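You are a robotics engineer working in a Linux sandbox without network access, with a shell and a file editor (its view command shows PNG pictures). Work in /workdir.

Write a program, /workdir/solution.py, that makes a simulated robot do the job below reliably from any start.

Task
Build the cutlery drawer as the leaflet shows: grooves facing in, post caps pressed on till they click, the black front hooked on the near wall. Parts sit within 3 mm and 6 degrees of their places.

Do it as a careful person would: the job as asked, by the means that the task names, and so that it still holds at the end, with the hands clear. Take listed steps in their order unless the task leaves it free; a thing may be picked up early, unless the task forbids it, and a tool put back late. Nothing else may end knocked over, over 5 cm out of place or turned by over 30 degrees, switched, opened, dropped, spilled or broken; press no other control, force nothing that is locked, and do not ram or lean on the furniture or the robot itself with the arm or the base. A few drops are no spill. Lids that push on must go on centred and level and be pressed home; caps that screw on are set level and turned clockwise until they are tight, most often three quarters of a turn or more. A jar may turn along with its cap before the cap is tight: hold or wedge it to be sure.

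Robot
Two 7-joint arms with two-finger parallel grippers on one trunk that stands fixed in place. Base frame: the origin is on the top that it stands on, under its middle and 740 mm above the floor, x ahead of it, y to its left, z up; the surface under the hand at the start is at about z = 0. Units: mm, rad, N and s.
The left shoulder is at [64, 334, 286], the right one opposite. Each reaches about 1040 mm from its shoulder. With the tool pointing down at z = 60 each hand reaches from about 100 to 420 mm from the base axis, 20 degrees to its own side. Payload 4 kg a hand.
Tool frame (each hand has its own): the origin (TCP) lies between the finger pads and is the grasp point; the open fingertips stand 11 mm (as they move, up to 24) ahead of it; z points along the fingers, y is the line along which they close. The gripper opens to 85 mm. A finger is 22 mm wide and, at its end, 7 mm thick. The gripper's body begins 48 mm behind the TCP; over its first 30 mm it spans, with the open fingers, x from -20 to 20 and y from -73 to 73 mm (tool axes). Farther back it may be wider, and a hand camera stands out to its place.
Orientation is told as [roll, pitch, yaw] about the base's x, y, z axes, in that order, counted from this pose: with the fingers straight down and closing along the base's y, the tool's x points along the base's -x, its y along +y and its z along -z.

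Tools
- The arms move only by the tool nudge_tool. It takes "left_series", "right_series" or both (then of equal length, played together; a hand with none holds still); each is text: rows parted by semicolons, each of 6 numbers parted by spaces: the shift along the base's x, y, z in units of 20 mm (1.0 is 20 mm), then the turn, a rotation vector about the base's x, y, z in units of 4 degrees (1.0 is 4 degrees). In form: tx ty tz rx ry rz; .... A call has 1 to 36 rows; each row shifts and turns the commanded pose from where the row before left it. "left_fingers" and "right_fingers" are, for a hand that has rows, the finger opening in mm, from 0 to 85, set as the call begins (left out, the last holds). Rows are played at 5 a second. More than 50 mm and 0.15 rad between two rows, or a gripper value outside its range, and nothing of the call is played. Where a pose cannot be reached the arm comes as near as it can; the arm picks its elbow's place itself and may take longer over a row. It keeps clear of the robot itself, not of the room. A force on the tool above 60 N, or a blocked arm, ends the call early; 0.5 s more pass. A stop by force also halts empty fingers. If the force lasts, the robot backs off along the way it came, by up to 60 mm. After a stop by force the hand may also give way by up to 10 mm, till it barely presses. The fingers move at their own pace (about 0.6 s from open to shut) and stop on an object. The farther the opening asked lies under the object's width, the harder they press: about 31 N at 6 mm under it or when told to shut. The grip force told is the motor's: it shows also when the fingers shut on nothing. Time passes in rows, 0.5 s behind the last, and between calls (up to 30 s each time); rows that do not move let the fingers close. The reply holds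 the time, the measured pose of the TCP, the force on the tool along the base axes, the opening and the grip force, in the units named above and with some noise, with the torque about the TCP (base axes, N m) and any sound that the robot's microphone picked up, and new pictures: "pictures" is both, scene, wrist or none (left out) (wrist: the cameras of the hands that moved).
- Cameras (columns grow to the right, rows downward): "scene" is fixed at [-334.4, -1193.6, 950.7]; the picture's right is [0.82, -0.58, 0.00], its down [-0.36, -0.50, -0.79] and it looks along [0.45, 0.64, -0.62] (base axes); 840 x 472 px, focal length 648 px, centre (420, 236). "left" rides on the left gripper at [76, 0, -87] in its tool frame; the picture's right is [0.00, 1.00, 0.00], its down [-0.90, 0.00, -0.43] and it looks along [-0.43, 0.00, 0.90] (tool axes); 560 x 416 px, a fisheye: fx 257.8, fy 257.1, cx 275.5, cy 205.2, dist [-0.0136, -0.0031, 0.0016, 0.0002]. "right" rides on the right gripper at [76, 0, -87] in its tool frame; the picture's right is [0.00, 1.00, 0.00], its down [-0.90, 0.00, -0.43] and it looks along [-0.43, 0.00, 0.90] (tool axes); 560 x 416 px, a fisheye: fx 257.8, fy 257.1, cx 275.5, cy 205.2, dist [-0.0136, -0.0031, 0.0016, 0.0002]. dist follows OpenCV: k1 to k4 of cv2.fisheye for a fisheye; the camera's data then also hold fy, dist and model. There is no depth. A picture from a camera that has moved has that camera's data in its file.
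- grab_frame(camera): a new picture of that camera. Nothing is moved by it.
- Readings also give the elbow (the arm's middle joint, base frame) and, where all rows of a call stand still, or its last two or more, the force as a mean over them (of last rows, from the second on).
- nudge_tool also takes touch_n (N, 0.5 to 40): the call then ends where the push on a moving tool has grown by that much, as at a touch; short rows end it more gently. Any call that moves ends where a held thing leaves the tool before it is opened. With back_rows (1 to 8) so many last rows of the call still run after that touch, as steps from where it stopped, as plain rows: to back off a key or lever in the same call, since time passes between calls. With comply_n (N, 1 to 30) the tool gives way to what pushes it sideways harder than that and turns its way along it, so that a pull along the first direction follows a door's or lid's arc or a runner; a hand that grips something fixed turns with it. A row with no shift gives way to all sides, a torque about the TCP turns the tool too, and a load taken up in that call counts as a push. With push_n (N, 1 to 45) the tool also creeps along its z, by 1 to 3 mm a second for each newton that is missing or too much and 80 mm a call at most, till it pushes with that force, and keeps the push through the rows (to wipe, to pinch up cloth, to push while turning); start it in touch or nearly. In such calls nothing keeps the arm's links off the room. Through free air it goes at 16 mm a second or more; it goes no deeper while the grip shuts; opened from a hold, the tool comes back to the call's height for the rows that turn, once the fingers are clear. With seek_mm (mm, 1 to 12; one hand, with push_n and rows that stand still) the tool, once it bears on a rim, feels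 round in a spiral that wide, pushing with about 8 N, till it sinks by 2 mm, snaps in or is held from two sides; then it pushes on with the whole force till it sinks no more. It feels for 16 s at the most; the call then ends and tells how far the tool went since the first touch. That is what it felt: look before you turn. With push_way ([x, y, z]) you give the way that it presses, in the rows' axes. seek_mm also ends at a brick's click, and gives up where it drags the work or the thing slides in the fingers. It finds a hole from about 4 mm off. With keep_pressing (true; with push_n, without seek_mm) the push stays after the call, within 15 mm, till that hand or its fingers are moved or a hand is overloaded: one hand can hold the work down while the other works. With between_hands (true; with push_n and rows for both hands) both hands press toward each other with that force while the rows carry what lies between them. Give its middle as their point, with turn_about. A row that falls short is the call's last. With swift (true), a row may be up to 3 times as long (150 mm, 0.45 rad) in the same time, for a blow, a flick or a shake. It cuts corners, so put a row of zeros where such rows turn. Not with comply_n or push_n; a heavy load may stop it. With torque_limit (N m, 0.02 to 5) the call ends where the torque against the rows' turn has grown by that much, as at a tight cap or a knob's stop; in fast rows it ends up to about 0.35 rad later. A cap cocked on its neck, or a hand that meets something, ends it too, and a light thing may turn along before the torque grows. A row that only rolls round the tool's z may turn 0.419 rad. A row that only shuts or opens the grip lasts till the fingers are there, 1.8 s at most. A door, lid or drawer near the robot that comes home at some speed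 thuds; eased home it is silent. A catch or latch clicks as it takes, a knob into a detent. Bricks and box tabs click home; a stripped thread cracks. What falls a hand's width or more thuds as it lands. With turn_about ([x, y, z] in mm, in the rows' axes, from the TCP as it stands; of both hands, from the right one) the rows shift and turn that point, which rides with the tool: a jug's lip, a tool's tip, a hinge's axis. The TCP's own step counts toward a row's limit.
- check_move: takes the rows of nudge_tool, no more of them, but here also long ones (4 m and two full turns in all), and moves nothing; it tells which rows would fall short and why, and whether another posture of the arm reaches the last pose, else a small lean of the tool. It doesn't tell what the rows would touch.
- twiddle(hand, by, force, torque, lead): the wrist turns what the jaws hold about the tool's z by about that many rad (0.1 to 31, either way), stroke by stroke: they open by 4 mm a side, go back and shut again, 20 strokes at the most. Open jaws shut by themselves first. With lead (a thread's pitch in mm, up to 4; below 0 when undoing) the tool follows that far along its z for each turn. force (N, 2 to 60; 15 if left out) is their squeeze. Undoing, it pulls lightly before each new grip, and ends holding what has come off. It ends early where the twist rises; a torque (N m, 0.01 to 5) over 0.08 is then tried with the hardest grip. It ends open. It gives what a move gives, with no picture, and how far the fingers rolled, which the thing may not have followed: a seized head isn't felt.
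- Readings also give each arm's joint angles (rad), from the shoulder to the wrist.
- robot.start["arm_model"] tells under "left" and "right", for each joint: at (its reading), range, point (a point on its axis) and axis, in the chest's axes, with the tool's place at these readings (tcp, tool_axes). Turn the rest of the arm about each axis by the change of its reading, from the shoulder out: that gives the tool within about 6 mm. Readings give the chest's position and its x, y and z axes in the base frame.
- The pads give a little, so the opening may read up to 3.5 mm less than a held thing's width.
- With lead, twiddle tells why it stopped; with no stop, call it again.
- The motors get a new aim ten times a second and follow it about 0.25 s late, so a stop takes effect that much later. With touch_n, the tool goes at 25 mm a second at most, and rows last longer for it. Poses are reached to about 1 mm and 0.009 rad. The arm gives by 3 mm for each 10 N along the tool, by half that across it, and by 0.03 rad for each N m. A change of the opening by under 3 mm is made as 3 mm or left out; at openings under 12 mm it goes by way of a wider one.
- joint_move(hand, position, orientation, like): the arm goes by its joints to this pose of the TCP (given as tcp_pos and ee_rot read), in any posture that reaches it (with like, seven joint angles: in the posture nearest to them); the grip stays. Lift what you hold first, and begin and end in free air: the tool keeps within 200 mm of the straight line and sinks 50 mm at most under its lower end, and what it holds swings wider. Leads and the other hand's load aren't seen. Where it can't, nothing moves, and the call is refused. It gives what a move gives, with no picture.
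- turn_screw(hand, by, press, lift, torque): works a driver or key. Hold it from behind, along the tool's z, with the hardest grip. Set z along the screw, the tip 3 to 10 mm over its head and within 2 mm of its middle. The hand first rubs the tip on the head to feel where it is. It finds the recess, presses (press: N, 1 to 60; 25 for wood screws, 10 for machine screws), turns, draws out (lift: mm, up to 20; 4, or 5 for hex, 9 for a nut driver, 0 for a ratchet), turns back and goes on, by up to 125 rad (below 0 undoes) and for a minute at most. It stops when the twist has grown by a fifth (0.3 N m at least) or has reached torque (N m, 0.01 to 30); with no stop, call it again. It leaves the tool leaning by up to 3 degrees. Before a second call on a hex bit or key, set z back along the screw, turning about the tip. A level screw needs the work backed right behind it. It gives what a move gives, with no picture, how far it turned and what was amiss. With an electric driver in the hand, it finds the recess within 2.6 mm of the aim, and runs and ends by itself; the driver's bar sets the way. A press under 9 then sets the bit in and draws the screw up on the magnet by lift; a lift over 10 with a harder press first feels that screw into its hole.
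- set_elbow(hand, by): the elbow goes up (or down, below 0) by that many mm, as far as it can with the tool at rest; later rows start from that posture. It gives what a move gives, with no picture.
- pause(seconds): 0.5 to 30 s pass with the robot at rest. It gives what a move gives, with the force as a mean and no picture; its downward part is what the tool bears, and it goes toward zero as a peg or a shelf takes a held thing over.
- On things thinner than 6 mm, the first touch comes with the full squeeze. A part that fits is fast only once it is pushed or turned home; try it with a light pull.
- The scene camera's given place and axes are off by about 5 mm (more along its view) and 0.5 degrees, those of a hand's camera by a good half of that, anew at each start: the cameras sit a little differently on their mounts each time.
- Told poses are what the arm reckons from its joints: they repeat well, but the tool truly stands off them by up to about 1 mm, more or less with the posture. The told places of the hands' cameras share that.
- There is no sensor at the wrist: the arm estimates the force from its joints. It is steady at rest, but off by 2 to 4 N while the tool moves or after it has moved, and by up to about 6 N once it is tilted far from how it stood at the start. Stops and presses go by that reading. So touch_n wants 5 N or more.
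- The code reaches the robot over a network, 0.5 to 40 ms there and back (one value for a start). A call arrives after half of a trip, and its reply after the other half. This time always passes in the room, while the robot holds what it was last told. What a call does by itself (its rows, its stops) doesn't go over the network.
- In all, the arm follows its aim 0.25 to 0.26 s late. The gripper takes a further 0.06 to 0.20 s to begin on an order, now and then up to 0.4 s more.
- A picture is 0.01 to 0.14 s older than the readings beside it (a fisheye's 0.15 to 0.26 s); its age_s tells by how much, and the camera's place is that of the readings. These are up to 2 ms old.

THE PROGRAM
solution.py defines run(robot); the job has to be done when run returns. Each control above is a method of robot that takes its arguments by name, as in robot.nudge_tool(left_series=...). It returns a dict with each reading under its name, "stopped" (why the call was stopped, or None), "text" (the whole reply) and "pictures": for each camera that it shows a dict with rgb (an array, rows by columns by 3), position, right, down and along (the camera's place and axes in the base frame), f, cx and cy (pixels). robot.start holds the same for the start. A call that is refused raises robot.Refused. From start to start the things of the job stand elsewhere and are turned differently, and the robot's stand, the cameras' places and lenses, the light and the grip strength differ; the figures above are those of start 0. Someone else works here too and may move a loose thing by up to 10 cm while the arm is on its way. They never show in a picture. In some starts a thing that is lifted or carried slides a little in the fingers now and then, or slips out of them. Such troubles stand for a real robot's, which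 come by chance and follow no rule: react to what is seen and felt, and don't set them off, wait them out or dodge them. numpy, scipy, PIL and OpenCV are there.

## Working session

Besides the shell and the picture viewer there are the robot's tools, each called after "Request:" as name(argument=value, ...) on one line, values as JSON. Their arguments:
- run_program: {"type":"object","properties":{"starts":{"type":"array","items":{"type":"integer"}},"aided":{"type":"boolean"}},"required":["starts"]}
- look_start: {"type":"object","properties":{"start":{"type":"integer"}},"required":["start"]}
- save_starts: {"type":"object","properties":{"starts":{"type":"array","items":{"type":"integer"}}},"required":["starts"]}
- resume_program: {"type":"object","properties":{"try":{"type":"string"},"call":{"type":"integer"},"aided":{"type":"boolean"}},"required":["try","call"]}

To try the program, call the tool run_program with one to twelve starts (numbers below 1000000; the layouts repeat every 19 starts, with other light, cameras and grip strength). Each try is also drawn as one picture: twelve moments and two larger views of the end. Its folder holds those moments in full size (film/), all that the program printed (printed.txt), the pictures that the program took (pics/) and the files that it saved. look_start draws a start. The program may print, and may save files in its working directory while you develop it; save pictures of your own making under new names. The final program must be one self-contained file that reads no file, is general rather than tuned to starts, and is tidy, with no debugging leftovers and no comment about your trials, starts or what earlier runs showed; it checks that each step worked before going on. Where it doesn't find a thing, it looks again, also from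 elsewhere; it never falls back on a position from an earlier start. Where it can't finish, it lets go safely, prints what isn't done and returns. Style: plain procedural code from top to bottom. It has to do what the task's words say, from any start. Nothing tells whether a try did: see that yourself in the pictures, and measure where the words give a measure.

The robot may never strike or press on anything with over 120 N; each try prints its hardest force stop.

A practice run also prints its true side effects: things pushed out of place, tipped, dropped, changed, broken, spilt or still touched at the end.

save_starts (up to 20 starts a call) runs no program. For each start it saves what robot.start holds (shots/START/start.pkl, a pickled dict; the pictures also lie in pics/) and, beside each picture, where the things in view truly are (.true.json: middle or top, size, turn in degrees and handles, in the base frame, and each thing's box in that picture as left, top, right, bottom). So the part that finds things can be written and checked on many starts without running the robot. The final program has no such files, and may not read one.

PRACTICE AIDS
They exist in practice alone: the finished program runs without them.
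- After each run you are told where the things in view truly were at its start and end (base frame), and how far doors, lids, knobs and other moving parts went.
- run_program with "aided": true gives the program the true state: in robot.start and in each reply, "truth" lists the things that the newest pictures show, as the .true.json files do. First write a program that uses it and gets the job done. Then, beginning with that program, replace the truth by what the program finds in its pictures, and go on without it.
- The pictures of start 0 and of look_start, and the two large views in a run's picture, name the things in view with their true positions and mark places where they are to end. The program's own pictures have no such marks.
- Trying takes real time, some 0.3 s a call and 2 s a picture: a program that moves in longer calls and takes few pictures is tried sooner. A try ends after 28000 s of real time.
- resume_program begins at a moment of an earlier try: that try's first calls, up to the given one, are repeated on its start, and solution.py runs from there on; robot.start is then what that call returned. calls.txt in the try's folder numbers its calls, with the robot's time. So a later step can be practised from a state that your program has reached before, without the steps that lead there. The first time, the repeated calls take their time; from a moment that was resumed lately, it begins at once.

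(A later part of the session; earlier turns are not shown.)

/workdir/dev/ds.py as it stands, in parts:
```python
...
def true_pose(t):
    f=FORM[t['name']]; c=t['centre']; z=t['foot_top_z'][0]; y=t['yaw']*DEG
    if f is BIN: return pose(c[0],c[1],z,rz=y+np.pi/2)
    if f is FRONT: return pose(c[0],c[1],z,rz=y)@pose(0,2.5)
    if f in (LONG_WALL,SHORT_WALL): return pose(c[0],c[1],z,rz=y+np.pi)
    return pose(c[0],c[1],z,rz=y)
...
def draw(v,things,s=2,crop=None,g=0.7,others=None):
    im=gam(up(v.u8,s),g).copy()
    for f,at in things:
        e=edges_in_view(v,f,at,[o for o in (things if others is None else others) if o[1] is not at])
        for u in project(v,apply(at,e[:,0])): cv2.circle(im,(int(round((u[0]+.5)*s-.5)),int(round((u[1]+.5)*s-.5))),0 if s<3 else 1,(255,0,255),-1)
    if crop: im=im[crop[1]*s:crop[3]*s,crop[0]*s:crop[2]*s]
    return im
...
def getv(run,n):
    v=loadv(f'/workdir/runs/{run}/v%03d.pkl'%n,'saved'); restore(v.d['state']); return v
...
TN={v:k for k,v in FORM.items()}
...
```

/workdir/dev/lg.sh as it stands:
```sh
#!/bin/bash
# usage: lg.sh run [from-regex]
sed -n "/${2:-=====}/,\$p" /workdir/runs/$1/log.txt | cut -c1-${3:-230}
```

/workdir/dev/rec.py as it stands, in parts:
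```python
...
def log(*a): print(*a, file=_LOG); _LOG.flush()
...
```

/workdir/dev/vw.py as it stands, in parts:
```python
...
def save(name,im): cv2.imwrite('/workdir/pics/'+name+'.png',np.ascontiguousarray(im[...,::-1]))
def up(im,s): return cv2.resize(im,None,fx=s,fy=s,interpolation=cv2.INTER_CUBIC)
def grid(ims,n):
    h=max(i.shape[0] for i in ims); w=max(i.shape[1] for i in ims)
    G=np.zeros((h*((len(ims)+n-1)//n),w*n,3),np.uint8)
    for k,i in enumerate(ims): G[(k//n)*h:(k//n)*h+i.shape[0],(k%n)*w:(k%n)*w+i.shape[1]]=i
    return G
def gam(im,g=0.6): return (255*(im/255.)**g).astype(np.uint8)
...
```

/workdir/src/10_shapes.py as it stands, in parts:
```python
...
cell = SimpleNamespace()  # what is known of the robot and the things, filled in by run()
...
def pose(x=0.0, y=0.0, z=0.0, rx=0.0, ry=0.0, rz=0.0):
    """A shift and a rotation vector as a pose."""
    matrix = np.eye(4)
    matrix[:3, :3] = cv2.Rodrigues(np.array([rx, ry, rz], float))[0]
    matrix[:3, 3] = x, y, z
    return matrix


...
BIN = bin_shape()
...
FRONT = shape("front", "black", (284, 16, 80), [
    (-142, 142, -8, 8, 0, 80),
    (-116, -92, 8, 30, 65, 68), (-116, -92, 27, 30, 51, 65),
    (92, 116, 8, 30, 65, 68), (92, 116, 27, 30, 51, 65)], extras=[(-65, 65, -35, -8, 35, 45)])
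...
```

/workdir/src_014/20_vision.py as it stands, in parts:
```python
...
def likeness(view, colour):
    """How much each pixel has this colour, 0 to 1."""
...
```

```bash
cd /workdir && dev/lg.sh 015_start24 "===== 1 long" 260 | head -90
```

```text
===== 1 long wall 118.5 cpu 16
  121.1 l 9 to [290.7 546.6 167.9] err [-0.9  0.1 -1.3] [-0.3  0.1 -0.1] F [0.6, 1.2, 2.2] M [-0.33, 0.22, -0.12] w 45.2 E 69  
  view 19 approach 
# near 0.77 0.96
# pre long wall left [290.38 545.17   4.38   0.     0.     1.57] [  2.12   0.   -59.17  -0.    -0.09  -0.  ] 10.0
  123.1 l 2 to [290.4 547.3 123.5] err [ 0.   0.4 -0.8] [-0.2  0.2 -0.1] F [0.2, 1.4, 1.9] M [-0.19, 0.03, -0.14] w 28.4 E 81  
  124.0 l 2 to [290.4 547.3  93.5] err [ 0.5 -0.1  0.1] [-0.   0.1 -0. ] F [1.5, 2.3, 1.0] M [-0.32, 0.17, -0.13] w 28.4 E 89  
  126.0 l 7 to [290.4 547.3  63.5] err [ 0.6  0.1 -0.1] [-0.   0.1 -0. ] F [-0.1, 1.6, 3.0] M [-0.4, -0.22, 0.1] w 28.4 E 88 {'touch_n': 7} 
  127.5 l 3 to [290.4 547.3  63.5] err [ 0.5  0.1 -0.2] [-0.   0.1 -0. ] F [-0.6, 1.6, 3.1] M [-0.29, -0.15, 0.1] w 10.0 E 89  
  129.2 l 6 to [290.4 547.3 163.5] err [ 0.5  0.  -0. ] [-0.2  0.1 -0. ] F [0.6, 1.8, -0.3] M [-0.26, -0.17, 0.04] w 10.0 E 73  
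  132.5 l 14 to [269.5 376.2 167. ] err [ 0.2 -0.1  0.1] [-0.1 -0.2  0.2] F [0.7, 2.2, 0.1] M [-0.46, -0.1, -0.12] w 10.0 E 3  
  135.6 l 13 to [250.2 218.2 153.7] err [ 1.2 -0.9  0.3] [-0.1 -0.2 -0. ] F [1.5, 1.8, 0.1] M [-0.35, 0.15, -0.04] w 10.0 E 9  
  view 20 enter true-est [-0.4 -0.2  0. ] tilt 0 foot [94.0, 155.0]
# held [0.   0.15 0.  ] [ 0.    0.   -0.01] 98 0.89
# shift -1.0
# sag [0.8]
# drawer [ 1.7 -0.1 -1.5] [0.05 0.03 0.35] 505 0.87 [-0.5  0.6]
  137.7 l 4 to [252.1 216.5 133.8] err [ 0.1  0.2 -0.3] [-0.2 -0.1  0.3] F [0.9, 1.0, 1.2] M [-0.27, 0.14, 0.09] w 10.0 E 11 {'touch_n': 12} 
  138.4 l 1 to [252.1 216.5 130.8] err [0.3 0.1 0.1] [-0.2 -0.1  0.3] F [1.1, 0.6, 1.6] M [-0.27, 0.13, 0.03] w 10.0 E 11  
  144.9 l 30 to [252.1 216.5 120.3] err [-0.4  0.2 -0.3] [-0.2  0.1  0.2] F [-1.8, 4.9, 2.5] M [-0.38, -0.02, -0.01] w 10.0 E 12  
  view 21 enter true-est [ 0.7  0.5 -0.1] tilt 4 foot [52.0, 129.0]
# entered 72.0 -9.3 swing [3.4]
  147.3 l 10 to [252.1 216.5  73.3] err [-0.5  1.3 32.1] [-0.2 -0.   0.2] F [-1.1, 2.2, 0.6] M [-0.21, 0.03, -0.02] w 10.0 E 9 {'touch_n': 12} ['stopped in row 5 (left hand): the force on the tool changed by as much as was asked']
# seated 36.1
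  153.8 l 30 to [252.1 216.5  99.4] err [-0.3  0.6  4.3] [0.6 0.1 0. ] F [-2.3, 7.9, 14.6] M [-0.23, 0.11, 0.04] w 10.0 E 9  
  155.2 l 6 to [252.1 216.5  73.3] err [-0.4 -0.6 23.2] [ 0.4  0.1 -0.1] F [-0.9, 0.2, -1.8] M [-0.31, 0.25, 0.01] w 10.0 E 9 {'touch_n': 12} ['stopped in row 4 (left hand): the force on the tool changed by as much as was asked']
# seated 27.23
  161.7 l 30 to [252.1 216.5  90.5] err [ 0.2 -0.6  5. ] [-0.2  0.1  0.2] F [-3.4, 4.2, 11.8] M [-0.57, -0.05, 0.03] w 10.0 E 11  
  162.7 l 4 to [252.1 216.5  73.3] err [-0.1 -1.1 20.9] [-0.2  0.1  0. ] F [-1.4, 0.9, -1.1] M [-0.33, -0.08, 0.01] w 10.0 E 10 {'touch_n': 12} ['stopped in row 2 (left hand): the force on the tool changed by as much as was asked']
# seated 24.9
  169.2 l 30 to [252.1 216.5  88.2] err [-0.4 -0.3  5.8] [-0.  -0.  -0.1] F [-3.9, 0.9, 14.5] M [-0.34, 0.14, -0.02] w 10.0 E 11  
# TROUBLE the long wall does not go all the way down
  171.9 l 11 to [252.1 216.5 188.3] err [0.5 0.5 0.8] [-0.  -0.1 -0.1] F [-0.2, 2.7, 0.8] M [-0.5, -0.07, -0.15] w 10.0 E 6  
  175.0 l 13 to [272.3 388.6 188.3] err [1.3 0.3 0.9] [ 0.4 -0.3 -0.1] F [-0.2, 1.6, 0.5] M [-0.37, -0.18, 0.09] w 10.0 E 2  
  177.9 l 12 to [290.9 547.4 188.3] err [ 2.1 -0.5  0.8] [-0.1  0.2 -0.1] F [-0.3, 1.8, -0.1] M [-0.39, -0.28, 0.09] w 10.0 E 58  
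  179.3 l 4 to [290.9 547.4 113.3] err [-0.4 -0.9  0.3] [-0.1  0.2 -0.2] F [1.3, 3.0, -0.1] M [-0.48, 0.25, -0.08] w 10.0 E 76  
  183.0 l 16 to [290.9 547.4  49.3] err [0.2 1.  2.5] [-0.2  0.2 -0.2] F [-0.6, 4.3, 8.9] M [-0.59, 0.09, 0.03] w 10.0 E 78 {'touch_n': 10} 
  184.1 l 3 to [291.1 548.4  51.8] err [ 0.6 -0.6  0.2] [-0. -0.  0.] F [0.5, 1.3, 2.0] M [-0.22, 0.01, -0.17] w 28.4 E 78  
  185.2 l 3 to [291.1 548.4  91.8] err [-0.  -0.6  0.4] [-0.  -0.1  0. ] F [0.4, 1.3, 1.8] M [-0.37, -0.04, 0.06] w 28.4 E 79  
  186.5 l 4 to [291.1 547.8 130. ] err [0.3 0.  0.7] [ 0.  0. -0.] F [0.0, 1.7, 1.7] M [-0.41, 0.01, 0.05] w 28.4 E 73  
  187.8 l 2 to [290.4 547.3 169.4] err [ 0.1 -0.1 -0.6] [ 0.3  0.2 -0.1] F [1.3, 1.1, 1.6] M [-0.28, 0.26, -0.09] w 45.2 E 61  
  view 22 approach 
# near 0.76 0.92
# pre long wall left [291.19 545.91   3.85   0.     0.     1.57] [  2.12   0.   -59.17  -0.    -0.09  -0.  ] 10.0
  189.9 l 2 to [291.2 548.  123. ] err [-0.1 -0.2  0.1] [-0.1  0.1  0.1] F [2.0, 1.6, 0.8] M [-0.32, 0.43, -0.09] w 28.4 E 73  
  190.9 l 2 to [291.2 548.   93. ] err [ 0.2  0.1 -0.4] [-0.2  0.2  0.1] F [0.2, 0.6, 1.1] M [-0.16, -0.13, -0.09] w 28.4 E 77  
  192.6 l 6 to [291.2 548.   63. ] err [ 0.2  0.4 -0.2] [-0.1  0.1  0.1] F [0.8, 1.2, 0.9] M [-0.18, 0.07, -0.11] w 28.4 E 78 {'touch_n': 7} 
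  194.1 l 3 to [291.2 548.   63. ] err [ 0.   0.4 -0.3] [-0.2  0.2  0.1] F [-0.1, 1.2, 1.1] M [-0.19, 0.08, -0.14] w 10.0 E 78  
  196.0 l 6 to [291.2 548.  163. ] err [-0.1 -0.1  0.5] [-0.1  0.1  0.1] F [-0.2, 0.7, 0.4] M [-0.19, -0.11, -0.07] w 10.0 E 63  
  199.3 l 14 to [269.9 376.4 167.3] err [ 0.9 -0.5  0.6] [ 0.1  0.1 -0.1] F [2.2, 0.5, 0.3] M [-0.26, 0.2, -0.13] w 10.0 E 1  
  202.4 l 13 to [250.2 217.9 153.6] err [ 1.3 -0.6  0.5] [-0.  -0.2  0.2] F [0.5, 1.5, 0.9] M [-0.33, 0.01, -0.03] w 10.0 E 11  
  view 23 enter true-est [-0.   0.4 -0. ] tilt 0 foot [95.0, 155.0]
# held [0.   0.39 0.  ] [ 0.    0.   -0.06] 92 0.86
# shift -0.5
# sag [0.2]
# drawer [ 1.6 -0.4 -2. ] [0.03 0.03 0.03] 509 0.74 [-0.3  0.5]
  204.7 l 5 to [252.3 216.9 133.2] err [ 0.1  0.  -0.6] [-0.  -0.1 -0.3] F [0.6, 1.7, 0.8] M [-0.38, -0.02, 0.07] w 10.0 E 15 {'touch_n': 12} 
  205.4 l 1 to [252.3 216.9 130.2] err [-0.1  0.   0.7] [-0.  -0.1 -0.3] F [-0.4, 0.8, 0.9] M [-0.22, -0.13, 0.06] w 10.0 E 16  
  211.9 l 30 to [252.3 216.9 119.7] err [-1.3  0.6  0.6] [-0.2  0.1 -0. ] F [-3.3, 1.7, 6.1] M [-0.65, 0.02, 0.14] w 10.0 E 13  
  view 24 enter true-est [1.5 0.4 0.7] tilt 3 foot [54.0, 129.0]
# entered 72.0 -8.49 swing [2.8]
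  214.2 l 10 to [252.2 216.9  72.7] err [-0.8  1.5 33.8] [-0.1 -0.   0.1] F [-1.4, 1.5, 1.0] M [-0.16, -0.24, 0.11] w 10.0 E 13 {'touch_n': 12} ['stopped in row 5 (left hand): the force on the tool changed by as much as was asked']
# seated 37.81
  220.8 l 30 to [252.3 216.9 100.5] err [-0.8  0.3  2.7] [0.4 0.4 0. ] F [-4.6, 4.7, 9.3] M [-0.06, -0.1, 0.12] w 10.0 E 14  
  221.8 l 6 to [252.2 216.9  72.7] err [-0.9 -0.  29.3] [0.5 0.2 0.1] F [-1.4, 1.2, -0.9] M [-0.04, 0.05, -0.07] w 10.0 E 14 {'touch_n': 12} ['stopped in row 2 (left hand): the force on the tool changed by as much as was asked']
# seated 33.35
  228.3 l 30 to [252.3 216.9  96. ] err [-0.2  0.2  6. ] [-0.1  0.   0. ] F [-4.0, 6.4, 14.9] M [-0.05, 0.18, 0.26] w 10.0 E 14  
  229.9 l 5 to [252.2 216.9  72.7] err [ 0.7 -1.9 12.7] [-0.4  0.1  0.1] F [-2.4, 1.8, -2.3] M [-0.53, 0.04, 0.17] w 10.0 E 15 {'touch_n': 12} ['stopped in row 5 (left hand): the force on the tool changed by as much as was asked']
# seated 16.71
  236.4 l 30 to [252.2 216.9  79.4] err [-0.5 -0.1  4.1] [-0.  -0.3 -0.2] F [-8.2, -0.6, 9.3] M [-0.46, -0.09, 0.31] w 10.0 E 15  
# TROUBLE the long wall does not go all the way down
  239.2 l 11 to [252.2 216.9 187.7] err [0.9 0.4 1.5] [ 0.  -0.4 -0.6] F [2.4, 1.0, 1.2] M [-0.46, 0.29, -0.12] w 10.0 E 6  
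  242.3 l 13 to [272.5 389.3 187.7] err [1.9 1.4 0.7] [ 0.5  0.3 -0.5] F [1.0, 0.9, 1.5] M [-0.23, 0.06, -0.19] w 10.0 E 1  
  245.2 l 12 to [291.2 548.4 187.7] err [2.5 1.8 0.6] [-0.2  0.4 -0.3] F [0.4, 0.8, 0.9] M [-0.28, -0.07, 0.05] w 10.0 E 50  
  246.5 l 4 to [291.2 548.4 112.7] err [-0.  -0.1 -0. ] [-0.1  0.4 -0.4] F [-0.2, 1.6, 0.4] M [-0.38, -0.18, 0.01] w 10.0 E 71  
  250.4 l 17 to [291.2 548.4  48.7] err [-0.1 -0.3  0.1] [-0.4  0.4 -0.4] F [-0.2, 1.4, 3.9] M [-0.47, -0.04, 0.08] w 10.0 E 72 {'touch_n': 10} 
  251.6 l 3 to [291.1 548.1  48.8] err [-0.1 -0.3  0. ] [ 0.3  0.2 -0.4] F [0.3, 0.8, 2.6] M [-0.34, 0.01, -0.05] w 28.4 E 72  
  252.7 l 3 to [291.1 548.1  88.8] err [ 0.4 -0.7  0.1] [ 0.1  0.3 -0.4] F [0.0, 2.1, 1.1] M [-0.51, 0.04, -0.07] w 28.4 E 73  
  254.0 l 4 to [291.5 547.4 130. ] err [-0.4  0.1 -0.3] [-0. -0. -0.] F [1.4, 2.5, 2.4] M [-0.38, 0.11, 0.0] w 28.4 E 68  
  255.1 l 2 to [291.2 548.  168.8] err [ 0.6 -0.3  0.5] [ 0.2  0.1 -0.3] F [1.3, 2.5, 0.8] M [-0.52, 0.07, 0.02] w 45.2 E 57  
  view 25 approach 
# near 0.72 0.96
# pre long wall left [290.55 549.04   3.61   0.     0.     1.56] [  2.12   0.   -59.17  -0.    -0.09  -0.  ] 10.0
  257.2 l 2 to [290.6 551.2 122.8] err [-1.   0.  -0.2] [-0.2  0.1 -0.1] F [1.1, 2.0, 2.0] M [-0.44, 0.15, -0.13] w 28.4 E 69  
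  258.1 l 2 to [290.6 551.2  92.8] err [-0.3  0.  -0.5] [-0.1  0.1 -0.1] F [0.9, 2.2, 2.5] M [-0.47, 0.18, 0.06] w 28.4 E 72  
  259.8 l 6 to [290.6 551.2  62.8] err [-0.3  0.  -0.2] [-0.1  0.1 -0.1] F [1.5, 1.2, 2.6] M [-0.35, -0.03, 0.06] w 28.4 E 72 {'touch_n': 7} 
  261.4 l 3 to [290.6 551.2  62.8] err [-0.2  0.1 -0.4] [-0.1  0.1 -0.1] F [1.4, 1.4, 2.8] M [-0.36, -0.04, 0.01] w 10.0 E 72  
  263.1 l 6 to [290.6 551.2 162.8] err [-0.7 -0.3  0.3] [-0.1  0.1 -0.2] F [1.5, 1.9, 0.0] M [-0.45, 0.05, -0.11] w 10.0 E 59  
  264.5 l 14 to [269.6 378.  167. ] err [ 15.4 126.4   0.2] [-0.  -0.2 68.3] F [0.4, 2.1, 2.1] M [-0.57, 0.07, 0.11] w 2.8 E 36  ['stopped in row 5 (left hand): the held thing left the tool']
# TROUBLE the left hand did not get there (stopped in row 5 (left hand): the held thing left the tool; the commanded pose is now the measured one)
```

```bash
cd /workdir && dev/lg.sh 015_start19 "===== 1 long" 240 | head -48 | tail -36
```

```text
# elbow [124. 280. 241.]
  155.5 l 14 to [ 294.9 -122.4  165.4] err [-0.5 -0.2 -0.4] [ 0.1 -0.2 -0.1] F [-0.3, 0.1, -0.5] M [-0.05, 0.02, 0.07] w 9.9 E 1  
  158.7 l 13 to [ 250.9 -278.6  152.4] err [-1.8 -0.2  0. ] [-0.3  0.3  0.2] F [-0.9, 0.2, -1.3] M [-0.02, 0.08, 0.07] w 9.9 E 45  
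  view 20 enter true-est [-2.4 -0.1  0.1] tilt 1 foot [93.0, 157.0]
# held [0.   0.21 0.  ] [ 0.    0.   -0.53] 80 0.91
# shift -0.43
# sag [-0.9]
# drawer [ 0.5 -1.1 -0.3] [ 0.14  0.02 -0.18] 521 0.78 [-0.7  0.3]
  160.7 l 4 to [ 251.6 -280.2  133.6] err [ 0.1  0.2 -0.4] [-0.  -0.1  0. ] F [-0.4, 0.5, -0.8] M [-0.08, -0.03, 0.05] w 9.9 E 45 {'touch_n': 12} 
  161.5 l 1 to [ 251.6 -280.1  130.6] err [-0.2  0.3 -0.5] [-0.  -0.1  0. ] F [0.6, 0.5, -0.1] M [0.01, 0.16, 0.11] w 9.9 E 45  
  168.0 l 30 to [ 251.6 -280.1  120.1] err [-0.4 -0.9  1.1] [-0. -0.  0.] F [0.8, -6.0, 2.4] M [0.48, 0.21, 0.05] w 9.9 E 45  
  view 21 enter true-est [-1.3  0.1  0.7] tilt 3 foot [58.0, 129.0]
# entered 72.0 -8.43 swing [-2.4]
  170.7 l 10 to [ 251.6 -280.    73.1] err [-0.6 -2.9 30.9] [-0.  -0.1 -0.1] F [-0.2, -2.0, -0.1] M [0.33, 0.12, 0.12] w 9.9 E 46 {'touch_n': 12} ['stopped in row 7 (left hand): the force on the tool changed by as much as was asked']
# seated 34.87
  177.2 l 30 to [ 251.6 -280.1   98. ] err [-0.6 -2.1  4.1] [-0.4 -0.1  0. ] F [1.1, -7.0, 2.6] M [0.25, 0.26, 0.1] w 9.9 E 46  
  178.3 l 5 to [ 251.6 -280.    73.1] err [-0.6 -2.1 28.9] [-0.7 -0.  -0.1] F [1.1, -4.3, -1.0] M [-0.02, 0.33, 0.07] w 9.9 E 46 {'touch_n': 12} ['stopped in row 3 (left hand): the force on the tool changed by as much as was asked']
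# seated 32.87
  184.8 l 30 to [ 251.6 -280.1   96. ] err [-0.5 -2.   5.9] [-0.4 -0.  -0.1] F [0.5, -6.8, 6.3] M [0.02, 0.26, 0.03] w 9.9 E 46  
  186.0 l 5 to [ 251.6 -280.    73.1] err [-0.5 -2.1 28.7] [-0.4 -0.  -0.1] F [0.7, -1.5, 1.1] M [0.29, 0.26, 0.06] w 9.9 E 46 {'touch_n': 12} ['stopped in row 3 (left hand): the force on the tool changed by as much as was asked']
# seated 32.67
  192.6 l 30 to [ 251.6 -280.1   95.8] err [-0.7 -2.   6. ] [-0.4 -0.2 -0.1] F [-2.4, -2.9, 7.7] M [0.22, 0.07, 0.15] w 9.9 E 46  
# TROUBLE the long wall does not go all the way down
  195.1 l 10 to [ 251.6 -280.1  186.8] err [-0.5  0.4  0.6] [ 0.2 -0.   0. ] F [0.5, -0.5, -2.0] M [0.14, 0.14, 0.08] w 9.9 E 40  
  198.2 l 13 to [ 298.9 -110.   186.8] err [-1.1  0.2  0.6] [0.1 0.1 0.2] F [0.3, -0.8, -0.6] M [0.15, 0.15, 0.1] w 9.9 E 3  
  201.1 l 12 to [342.6  47.  186.8] err [-0.9  0.7  0.4] [-0.   0.1 -0.3] F [-0.8, -1.1, 0.4] M [0.24, -0.02, 0.05] w 9.9 E 45  
  202.4 l 4 to [342.6  47.  111.8] err [-0.7  1.1 -1.1] [-0.   0.1  0.1] F [-0.4, -0.6, -0.8] M [0.06, 0.04, 0.03] w 9.9 E 53  
  205.5 l 16 to [342.6  47.   47.8] err [-0.1 -3.9 24.6] [-0.   0.1  0.1] F [0.7, 0.2, -1.4] M [-0.01, 0.24, 0.03] w 9.9 E 54 {'touch_n': 10} ['stopped in row 13 (left hand): the force on the tool changed by as much as was asked']
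  207.0 l 3 to [342.5  43.1  72.4] err [0. 0. 0.] [-0.  0. -0.] F [0.4, 0.3, -0.5] M [0.01, 0.22, 0.05] w 28.3 E 54  
  208.2 l 3 to [342.5  43.1 112.4] err [-0.2  0.9  0.1] [ 0.  -0.1  0. ] F [0.4, 0.1, 0.6] M [0.09, 0.16, 0.01] w 28.3 E 53  
  209.1 l 2 to [342.3  44.  130. ] err [-0.1  0.2  0.4] [ 0. -0.  0.] F [-0.3, -0.7, -0.2] M [0.1, -0.02, 0.02] w 28.3 E 52  
  210.3 l 1 to [342.5  46.9 168.5] err [-0.   0.2 -0.4] [ 0.1 -0.1 -0.2] F [-1.1, -0.3, -0.6] M [-0.04, -0.01, -0.07] w 45.3 E 48  
  view 22 approach 
# near 0.77 0.96
# pre long wall left [345.15  43.28   4.24   0.     0.     1.57] [  0.    0.  -58.3   0.    0.    0. ] 10.0
  212.4 l 2 to [345.1  43.3 122.5] err [ 0.2  0.1 -0.3] [ 0.1 -0.   0.1] F [-0.8, -1.3, 0.2] M [0.16, -0.06, 0.1] w 28.3 E 53  
```

```bash
cd /workdir && dev/lg.sh 015_start25 "===== 10 post" 280 | head -48
```

```text
===== 10 post cap 652.5 cpu 37
  663.2 r 10 to [ 327.6 -204.5  264.8] err [-0.2 -0.7 -0.3] [ 0.2 -0.1  0.1] F [0.7, -1.1, -1.1] M [-0.1, 0.03, -0.09] w 85.1 E 4  
  665.8 r 10 to [ 239.7 -600.   330. ] err [-0.5  0.5 -0.4] [-0.3 -0.   0.2] F [0.6, 1.0, -1.5] M [-0.18, -0.07, -0.01] w 85.1 E 7  
  669.4 l 15 to [165.8 103.8  96.8] err [-0.6 -1.5  1.1] [ 0.2  0.2 -0.1] F [0.3, -0.5, 0.2] M [0.12, 0.14, 0.02] w 45.3 E 71  
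  view 93 approach 
# near 0.78 0.62
# pre post cap left [163.77 103.62   0.02   0.     0.    -0.  ] [  1.47   1.47 -27.74   0.03  -0.08   0.78] 24.0
  671.8 l 1 to [165.2 102.1  87.8] err [ 1.   0.6 -0.5] [-0.  -0.   0.1] F [-0.3, -0.5, -0.2] M [0.13, -0.06, 0.11] w 40.0 E 71  
  672.6 l 2 to [165.2 102.1  43.8] err [ 0.5  0.7 -0.2] [0.1 0.1 0.1] F [-0.3, 1.0, 0.0] M [-0.03, -0.06, -0.04] w 40.0 E 66  
  674.7 l 4 to [165.2 102.1  27.8] err [0.3 0.5 0.4] [-0.  -0.   0.1] F [-0.3, -0.3, 0.4] M [0.08, -0.15, -0.01] w 40.0 E 59 {'touch_n': 7} 
  676.2 l 3 to [165.2 102.1  27.8] err [0.5 0.1 0.4] [-0.  -0.   0.1] F [-0.9, -0.2, 0.0] M [0.07, -0.17, -0.01] w 23.7 E 59  
  677.9 l 6 to [165.2 102.1 127.8] err [-0.   1.   0.9] [-0.  -0.   0.1] F [-0.9, -0.4, -0.7] M [0.2, -0.13, -0.12] w 23.7 E 63  
  681.4 l 15 to [481.2 302.1 130.1] err [0.2 0.5 0.4] [ 0.1 -0.1  0.2] F [-0.2, -1.2, -0.8] M [0.27, 0.04, 0.06] w 23.7 E 12  
  view 94 press_on true-est [ 0.4 -0.5 -0. ] tilt 0 foot [103.0, 118.0]
# drawer [3.4 3.9 3.7] [ 0.09 -0.09 -0.06] 387 0.63 [-0.2  0.5 -0.1 -0.   0.4  0.1  0.   0. ]
  683.4 l 3 to [484.6 305.7 117.2] err [-0.4  1.   0. ] [-0.1  0.1  0.3] F [-0.6, -0.6, -0.1] M [0.23, 0.02, 0.01] w 23.7 E 12 {'touch_n': 10} 
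  684.5 l 3 to [484.6 305.7 112.7] err [ 0.6 -0.2  0.8] [-0.   0.  -0.3] F [-1.1, 0.9, -0.2] M [0.05, -0.11, 0.0] w 23.7 E 12 {'touch_n': 7} 
  692.2 l 5 to [484.6 305.7 112.7] err [  3.8   3.  -17.3] [-1.2  1.2 -0.3] F [-1.2, -0.1, 3.6] M [0.17, -0.13, 0.01] w 23.2 E 14 {'push_n': 32, 'seek_mm': 5, 'push_way': [0, 0, -1]} ['the left tool went since the first touch: [2.8, 3.2, -12.5]', 'stopped in row 5 (left hand): it
# pressed -8.7 [ 2.4 -3.2]
  711.7 l 5 to [488.4 308.7  95.4] err [  9.4  13.5 -65.7] [-2.  -0.3 -1.8] F [-2.1, 0.6, 2.2] M [0.18, -0.23, 0.01] w 23.2 E 18 {'push_n': 42, 'seek_mm': 5, 'push_way': [0, 0, -1]} ['the left tool went since the first touch: [9.2, 13.5, -65.3]', 'stopped in row 5 (left hand): it
# pressed -74.35 [ 14.9 -12.5]
# TROUBLE the post cap did not click
  714.8 l 13 to [497.8 322.2 153.2] err [ 0.1 -0.6  0.2] [-0.  -0.1  0. ] F [-1.2, -0.2, -1.3] M [0.06, -0.2, -0.14] w 23.2 E 14  
  717.9 l 12 to [165.7 102.2 153.2] err [-0.8  0.2 -0.7] [ 0.1  0.1 -0. ] F [-0.5, -0.1, -0.4] M [0.25, 0.04, -0.17] w 23.2 E 51  
  719.1 l 3 to [165.7 102.2  78.2] err [ 0.2 -0.2  0.1] [0.1 0.1 0.1] F [-0.9, -0.3, -0.1] M [0.04, -0.22, 0.07] w 23.2 E 67  
  722.8 l 17 to [165.7 102.2  14.2] err [ 0.6 -0.4 10.8] [0.2 0.2 0.1] F [-0.4, -0.2, 1.4] M [0.14, -0.06, 0.05] w 23.2 E 55 {'touch_n': 10} ['stopped in row 16 (left hand): the force on the tool changed by as much as was asked']
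  724.1 l 3 to [166.3 101.8  25. ] err [ 0.   0.  -0.1] [ 0. -0. -0.] F [-0.1, -0.4, 0.3] M [0.14, -0.06, 0.05] w 39.6 E 55  
  725.2 l 3 to [166.3 101.8  65. ] err [-0.3  0.4 -0.4] [-0.1 -0.3 -0.1] F [-0.6, 0.7, -0.7] M [-0.01, -0.03, -0.01] w 39.6 E 66  
  727.0 l 6 to [166.  102.2 130. ] err [-0.6  0.5  0.1] [-0.2 -0.2  0.1] F [-0.2, -0.9, -0.6] M [0.19, -0.11, -0.05] w 39.6 E 57  
  736.6 l 3 to [165.2 102.1  96.8] err [-0.2  0.1 -0.4] [ 0.  -0.1 -0.3] F [-0.5, -0.3, 0.8] M [0.14, -0.15, 0.15] w 44.9 E 66  
  view 95 approach 
# near 0.73 0.46
# pre post cap left [195.92  92.09   0.03   0.     0.    -0.  ] [  1.47   1.47 -27.74   0.03  -0.08   0.78] 24.0
  739.0 l 3 to [197.4  90.6  96.8] err [-0.3  0.1 -0.3] [ 0.1  0.1 -0.3] F [-0.8, -0.1, 0.7] M [0.05, -0.11, -0.03] w 44.9 E 68  
  view 96 approach 
# near 0.67 0.46
# pre post cap left [196.63  91.32   0.03   0.     0.    -0.  ] [  1.47   1.47 -27.74   0.03  -0.08   0.78] 24.0
  741.4 l 1 to [198.1  89.9  87.8] err [-0.1  0.1 -0.2] [ 0.  -0.1  0.2] F [-1.1, 0.1, -0.6] M [0.07, -0.22, -0.04] w 39.6 E 69  
  742.4 l 2 to [198.1  89.9  43.8] err [-0.1  0.8 -0.7] [-0.  -0.   0.3] F [0.4, 0.0, -0.1] M [0.13, 0.02, -0.02] w 39.6 E 64  
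  743.6 l 4 to [198.1  89.9  27.8] err [ 0.2 -0.3  0.2] [ 0.  -0.1  0.2] F [0.0, 0.1, 1.2] M [0.06, 0.0, -0.04] w 39.6 E 61 {'touch_n': 7} 
  745.7 l 3 to [198.1  89.9  27.8] err [ 0.2 -0.4  0. ] [ 0.  -0.1  0.2] F [-0.1, 0.5, 1.2] M [0.01, 0.0, -0.06] w 23.7 E 60  
  747.4 l 6 to [198.1  89.9 127.8] err [-0.  -0.5  0.7] [ 0.  -0.1  0.2] F [-0.8, -0.7, -0.9] M [0.19, -0.07, -0.04] w 23.7 E 62  
  750.9 l 15 to [481.3 302.1 129.7] err [ 0.6 -0.5  0.6] [ 0.2 -0.4 -0.1] F [0.4, 0.0, 0.0] M [0.03, 0.11, -0.04] w 23.7 E 11  
  view 97 press_on true-est [-0.5 -0.1 -0.2] tilt 179 foot [103.0, 118.0]
# drawer [3.5 3.4 3.8] [ 0.1  -0.06  0.27] 368 0.67 [-0.1  0.1  0.   0.   0.8  0.1  0.   0. ]
  752.8 l 3 to [484.1 305.8 116.8] err [ 0.4 -0.4 -0.4] [-0.1  0.3  0.1] F [-0.2, -0.9, 0.5] M [0.26, -0.1, 0.03] w 23.7 E 11 {'touch_n': 10} 
  753.9 l 3 to [484.1 305.8 112.3] err [-0.1 -0.5  0.1] [-0.1  0.3  0.1] F [-0.8, -1.0, -0.1] M [0.19, -0.21, 0.03] w 23.7 E 12 {'touch_n': 7} 
  771.2 l 5 to [484.1 305.8 112.3] err [ 1.4  5.5 -5.7] [ 0.1  0.2 -1.2] F [-3.3, 3.9, 8.5] M [0.07, -0.02, -0.06] w 23.2 E 10 {'push_n': 32, 'seek_mm': 5, 'push_way': [0, 0, -1]} ['the left tool went since the first touch: [1.2, 5.9, -0.5]']
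```

```bash
cd /workdir && dev/lg.sh 015_start34 "===== 14 front" 220 | head -40; dev/lg.sh 015_start20 "===== 8 bin" 200 | head -24
```

```text
===== 14 front 680.3 cpu 40
  683.5 l 9 to [216.   45.2 207.6] err [ 0.   1.1 -0.6] [ 0.   0.3 -0.2] F [0.5, -0.2, -1.3] M [-0.08, -0.1, 0.03] w 45.1 E 2  
  view 76 approach 
# near 0.36 0.68
# pre front left [215.73  51.06  -0.27  -0.    -0.    -1.58] [  0.     0.   -92.22   0.     0.     0.  ] 16.0
  685.9 l 3 to [215.7  51.1 152. ] err [ 0.2 -0.4 -0.6] [ 0.2  0.3 -0. ] F [-0.9, -0.2, 0.3] M [-0.01, -0.17, 0.1] w 36.5 E 9  
  686.8 l 2 to [215.7  51.1 108. ] err [ 0.8 -0.4 -0.8] [ 0.5 -0.1  0. ] F [0.4, -0.5, 0.4] M [0.04, 0.11, 0.05] w 36.5 E 11  
  688.1 l 4 to [215.7  51.1  92. ] err [ 0.3  0.1 -0.2] [-0.2  0.1 -0.1] F [-0.5, -0.5, -0.1] M [0.05, -0.11, -0.01] w 36.5 E 11 {'touch_n': 7} 
  689.6 l 3 to [215.7  51.1  92. ] err [ 0.2  0.1 -0.3] [-0.2  0.1  0. ] F [-0.8, 0.0, -0.5] M [-0.05, -0.13, 0.0] w 16.0 E 11  
  691.3 l 6 to [215.7  51.1 192. ] err [-0.4 -0.3  0.6] [-0.1  0.1 -0.1] F [0.9, 0.5, -3.1] M [-0.35, 0.15, -0.15] w 16.0 E 4  
  693.9 l 10 to [ 226.3 -280.2  193.7] err [-0.9 -0.5  0.4] [ 0.   0.1 -0.2] F [0.0, 0.7, -2.6] M [-0.2, 0.13, 0.04] w 16.0 E 10  
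  view 77 enter true-est [ 2.6 -2.4  1. ] tilt 0 foot [102.0, 184.0]
# held [ 4.04 -0.4   0.  ] [0.   0.   0.25] 141 0.85
# held [ 0.   -0.1   2.73] [0.   0.6  0.02] 123 0.95
# sag [4.2 1.2]
  695.6 l 2 to [ 241.9 -276.2  203.7] err [0.9 0.1 0.7] [0.1 0.1 0.1] F [-1.5, -1.3, -3.1] M [0.22, -0.2, -0.02] w 16.0 E 9  
  view 78 enter true-est [-0.9 -3.5  1.2] tilt 0 foot [112.0, 194.0]
# held [ 3.97 -0.65  0.  ] [0.   0.   0.44] 147 0.82
# held [0.   0.06 3.4 ] [-0.    0.84 -0.08] 129 0.88
# sag [5.4 1.3]
  697.4 l 3 to [ 209.7 -276.2  203.7] err [0.4 0.4 0. ] [ 0.2 -0.  -0.2] F [1.5, -0.6, -3.7] M [0.17, 0.01, 0.06] w 16.0 E 8  
  view 79 enter true-est [-0.8 -3.9  0.3] tilt 0 foot [112.0, 193.0]
# held [ 3.98 -0.17  0.  ] [0.   0.   0.33] 141 0.81
# held [ 0.01 -0.19  3.92] [0.   1.05 0.06] 126 0.97
# sag [6.4 1.2]
# TROUBLE the front has slid in the fingers
  699.1 l 2 to [ 209.7 -276.2  216.7] err [ 0.3  0.3 -0.2] [ 0.2  0.1 -0.1] F [0.7, 1.3, -4.0] M [-0.28, 0.15, -0.12] w 16.0 E 8  
  701.4 l 8 to [215.9  51.2 216.7] err [0.4 0.5 0.1] [-0.2 -0.1  0.3] F [-0.6, -0.1, -4.2] M [-0.03, -0.24, -0.07] w 16.0 E 1  
  702.5 l 3 to [215.9  51.2 141.7] err [ 0.2 -0.1  0.2] [-0.1  0.  -0.2] F [0.4, 0.6, -3.5] M [-0.03, 0.13, -0.01] w 16.0 E 10  
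  705.3 l 16 to [215.9  51.2  77.7] err [ 0.2  0.1 29.1] [-0.1 -0.1 -0.2] F [-0.1, 0.7, -3.5] M [-0.05, -0.2, -0.09] w 16.0 E 10 {'touch_n': 10} ['stopped in row 11 (left hand): the force on the tool changed by as much a
  706.6 l 3 to [216.1  51.3 106.8] err [-0.1  0.   0. ] [ 0.   0.1 -0. ] F [-0.5, 0.9, 0.4] M [-0.18, -0.12, -0.07] w 35.8 E 11  
  707.7 l 3 to [216.1  51.3 146.8] err [ 0.6 -0.1 -0.1] [-0.1  0.   0. ] F [-0.3, 0.0, -0.9] M [-0.02, -0.04, 0.0] w 35.5 E 8  
  708.7 l 2 to [215.7  51.1 204.3] err [ 0.3  0.  -0.3] [-0.2  0.2 -0. ] F [-0.2, 0.4, -0.3] M [0.0, -0.05, -0.16] w 44.8 E 3  
  view 80 approach 
  710.9 l 2 to [215.7 121.1 230. ] err [-0.2  0.1  0. ] [-0.2  0.2  0.1] F [-0.5, -0.7, 0.2] M [-0.13, -0.07, 0.11] w 84.8 E 6  
  view 81 look_over 
  713.5 l 3 to [215.7  31.1 230. ] err [0.3 0.7 0. ] [-0.1  0.2  0.1] F [-1.2, 0.1, -0.6] M [-0.04, -0.13, -0.07] w 84.8 E 1  
  view 82 look_over 
# TROUBLE no front was found that a hand can take to its place
  718.3 l 10 to [227.9 315.7 280. ] err [-0.4 -0.5 -0.4] [-0.1  0.2  0.3] F [-0.2, 0.7, 0.1] M [-0.11, -0.05, -0.1] w 84.8 E 111  
===== 8 bin 364.7 cpu 20
  368.3 l 12 to [ 272.6 -300.8  142.1] err [ 0.9  1.2 -0.7] [0.3 0.1 0.2] F [0.7, 0.2, 0.3] M [0.12, -0.12, -0.07] w 71.3 E 42  
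  view 47 approach 
# near 0.57 0.0
# near 0.3 0.0
# near 0.29 0.44
  371.9 l 11 to [256.7 150.1 235.9] err [-0.1  0.7  1.4] [-0.1  0.1 -0.3] F [-0.2, -1.1, 0.5] M [0.24, -0.03, -0.07] w 71.3 E 10  
  374.8 l 11 to [240.  600.1 330. ] err [-0.6 -0.4  1.4] [-0.1  0.3  0.1] F [-0.3, -0.6, -0.1] M [-0.06, -0.28, -0.08] w 71.3 E 324  
# elbow [111. 116.  33.]
  379.4 r 9 to [ 254.9 -238.1  230. ] err [-0.  -0.8  0.2] [ 0.  -0.2 -0. ] F [-1.2, 0.4, 0.4] M [0.01, -0.24, -0.04] w 85.3 E 17  
  view 48 look_over 
  382.0 r 3 to [ 254.9 -328.1  230. ] err [-0.8 -0.9 -0.6] [ 0.4 -0.2 -0. ] F [-2.3, 2.1, 0.0] M [-0.35, -0.3, -0.02] w 85.3 E 53  
  view 49 look_over 
  385.9 r 7 to [ 240.  -599.9  330. ] err [0.9 0.2 0.3] [ 0.   0.2 -0. ] F [1.1, 2.0, -0.8] M [-0.39, 0.09, -0.1] w 85.3 E 39  
# elbow [ 136. -263.  130.]
  392.0 l 11 to [257.1 149.9 236.6] err [1.  0.7 0.2] [ 0.3  0.1 -0.1] F [-0.6, 0.6, -0.1] M [0.0, -0.17, -0.06] w 71.3 E 5  
  394.8 l 11 to [ 274.4 -300.1  142.1] err [1.1 0.6 0.5] [0.2 0.  0.1] F [-0.3, 0.4, 0.1] M [0.01, -0.09, -0.05] w 71.3 E 11  
  view 50 approach 
# near 0.57 0.0
# near 0.3 0.44
# near 0.29 0.44
  399.2 l 11 to [257.5 150.3 236.1] err [-0.2 -0.8 -0.2] [-0.3 -0.1 -0.1] F [-0.6, -0.5, -0.6] M [0.26, -0.25, -0.06] w 71.3 E 5  
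  402.2 l 11 to [240.  600.1 330. ] err [-0.3 -0.5 -0.4] [-0.2 -0.  -0.2] F [-1.2, -1.5, -0.8] M [0.23, -0.16, 0.0] w 71.3 E 67  
  405.8 r 9 to [ 256.7 -237.4  230. ] err [ 1.2 -1.   0.3] [-0.1 -0.1 -0.1] F [-1.3, 2.2, 1.0] M [-0.22, -0.21, -0.01] w 85.3 E 14  
```

```bash
cd /workdir && cat > /tmp/v1.py <<'EOF'
exec(open('/workdir/dev/ds.py').read())
ims=[]
for run,n in (('015_start25',94),('015_start34',76),('015_start20',47),('015_start24',20)):
    v=getv(run,n); ims.append(gam(up(v.u8,1.5),0.7))
save('a',grid(ims,2))
EOF
python /tmp/v1.py; dev/lg.sh 015_start19 "===== 14 front" 200 | grep -v " to \[" | head -30
```

```text
===== 14 front 682.3 cpu 34
# TROUBLE no front was found that a hand can take to its place
  view 72 look_over 
  view 73 look_over 
  view 74 look_over 
  view 75 look_over 
# elbow [125. -87.  22.]
  view 76 look_over 
  view 77 look_over 
# elbow [-92. -30.  22.]
  view 78 approach 
  view 79 look_over 
  view 80 look_over 
  view 81 approach 
# near 0.32 0.0
# near 0.31 0.18
# near 0.32 0.48
  view 82 look_over 
  view 83 look_over 
  view 84 approach 
# elbow [-62.   3.  11.]
  view 85 look_over 
  view 86 look_over 
# TROUBLE no front was found that a hand can take to its place
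  view 87 look_over 
  view 88 look_over 
  view 89 look_over 
# elbow [102.  90.  11.]
  view 90 look_over 
# elbow [ 238. -209.   77.]
```

View /workdir/pics/a.png

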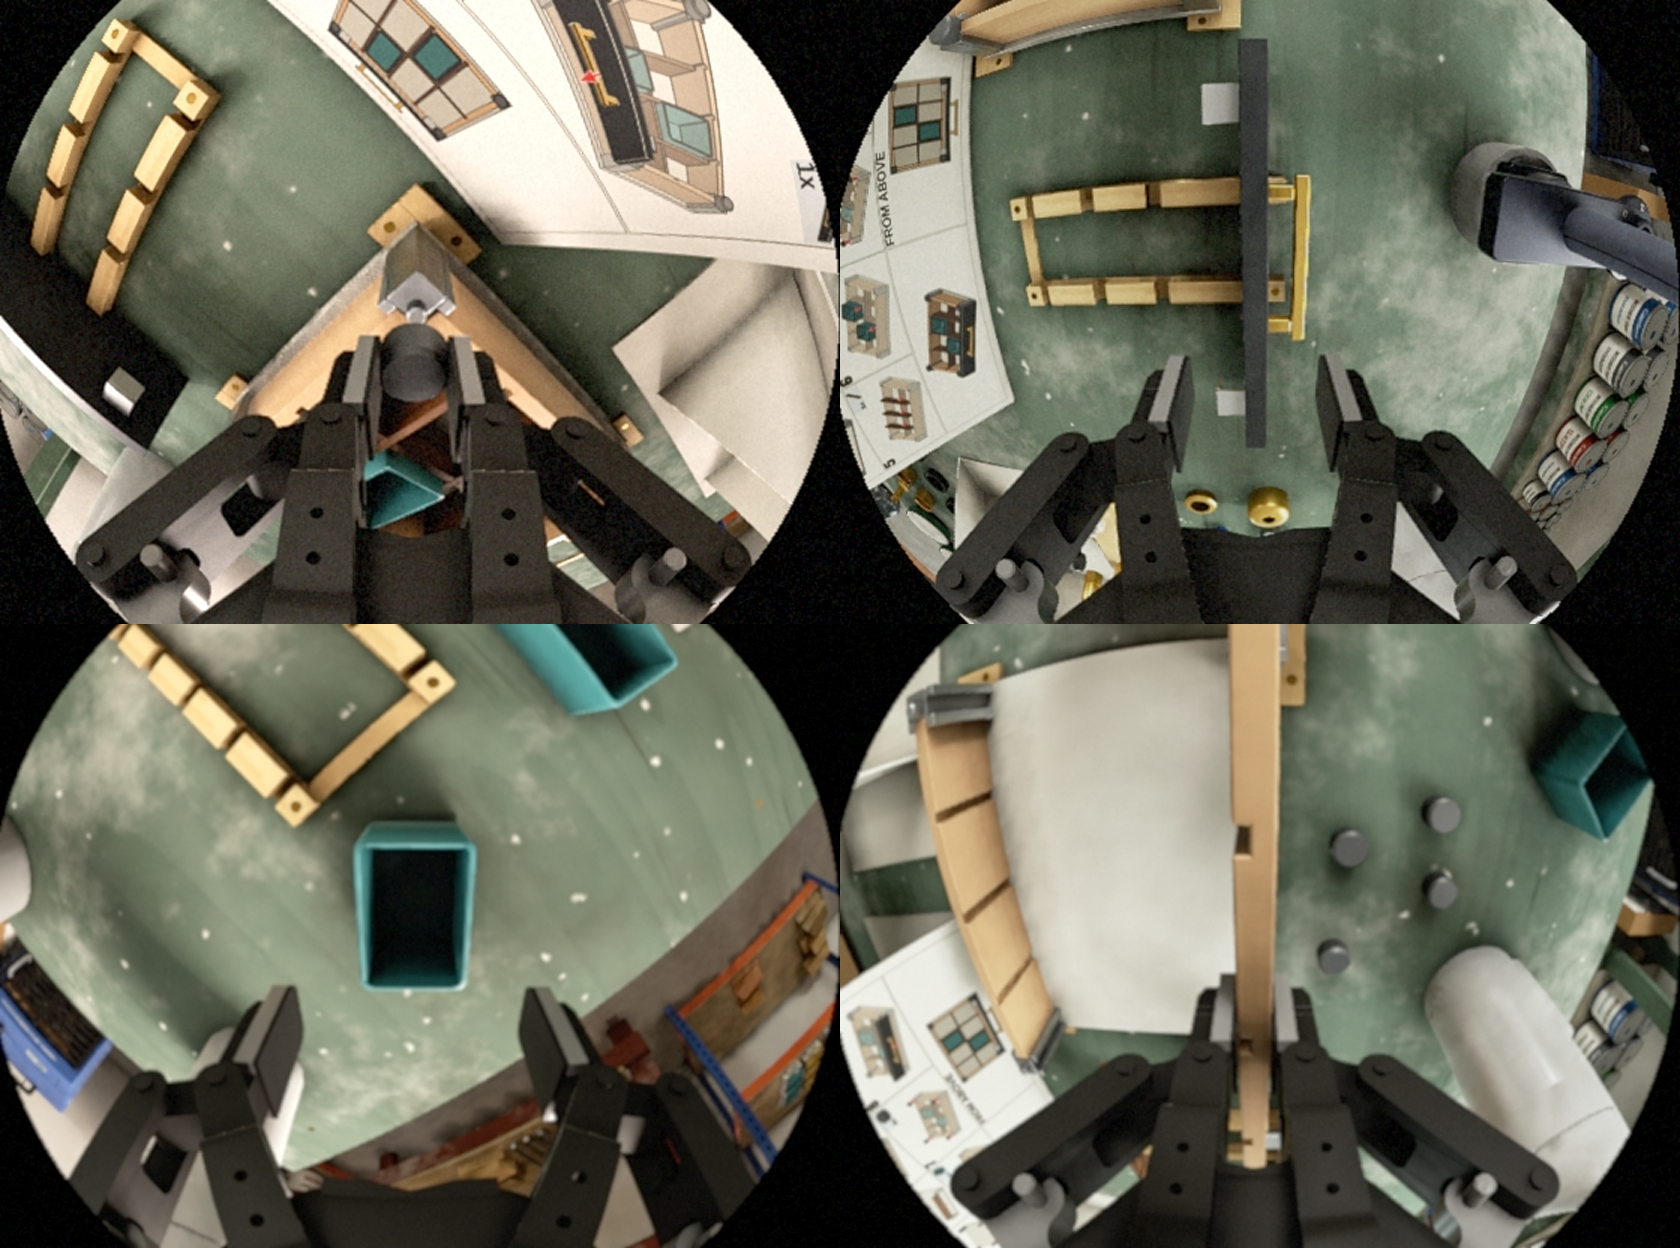

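```bash
cd /workdir && cat > /tmp/v2.py <<'EOF'
exec(open('/workdir/dev/ds.py').read())
ims=[]
v=getv('015_start34',76); print(v.d['truth'][:3])
t=[t for t in v.d['truth'] if t['name']==TN[FRONT]][0]; print(t)
ims.append(draw(v,[(FRONT,true_pose(t))],3,(200,0,360,320)))
ims.append(draw(v,[(FRONT,pose(215.73,51.06,-0.27,rz=-1.58))],3,(200,0,360,320)))
ims.append(cv2.cvtColor((255*up(likeness(v,'black'),3).clip(0,1)).astype(np.uint8)[0:960,600:1080],cv2.COLOR_GRAY2RGB))
v=getv('015_start20',47)
t=min([t for t in v.d['truth'] if t['name']==TN[BIN]],key=lambda t:np.linalg.norm(np.array(t['centre'][:2])-(274,-301))); print(t)
ims.append(draw(v,[(BIN,true_pose(t))],4,(220,110,340,270)))
ims.append(cv2.cvtColor((255*up(likeness(v,'teal'),4).clip(0,1)).astype(np.uint8)[440:1080,880:1360],cv2.COLOR_GRAY2RGB))
print(cell.white)
for p in ((138,278),(150,240),(180,243),(200,250),(120,300),(100,200)):
    r,g,b=np.log(v.rgb[p[0]-1:p[0]+2,p[1]-1:p[1]+2].mean((0,1))/cell.white[v.hand]+0.02); print(p,np.round([r-g,b-g,g],2))
save('a',grid(ims,5))
EOF
python /tmp/v2.py
```

```text
[{'name': 'long drawer wall', 'centre': [430.0, -280.0, 42.0], 'size': [245.0, 10.0, 60.0], 'yaw': -90.0, 'tilt': 0, 'foot_top_z': [12.0, 72.0]}, {'name': 'short drawer wall', 'centre': [341.0, -149.0, 42.0], 'size': [165.0, 10.0, 60.0], 'yaw': 0.0, 'tilt': 0, 'foot_top_z': [12.0, 72.0]}, {'name': 'drawer bin', 'centre': [385.0, -312.0, 40.0], 'size': [55.0, 79.0, 56.0], 'yaw': 90.0, 'tilt': 0, 'foot_top_z': [12.0, 68.0]}]
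{'name': 'hook-on drawer front', 'centre': [211.0, 48.0, 44.0], 'size': [284.0, 65.0, 80.0], 'yaw': -90.0, 'tilt': 0, 'foot_top_z': [4.0, 84.0]}
{'name': 'drawer bin', 'centre': [274.0, -301.0, 28.0], 'size': [55.0, 79.0, 56.0], 'yaw': 138.0, 'tilt': 0, 'foot_top_z': [0.0, 56.0]}
{'right': array([215.67725, 203.62231, 187.4397 ], dtype=float32), 'left': array([241.52539, 227.40527, 204.09375], dtype=float32)}
(138, 278) [-0.8  -0.08 -1.43]
(150, 240) [-0.74  0.05 -0.6 ]
(180, 243) [-0.83  0.05 -0.77]
(200, 250) [-0.36 -0.01 -3.35]
(120, 300) [-0.13 -0.18 -1.14]
(100, 200) [ 0.05 -0.43 -2.77]
```

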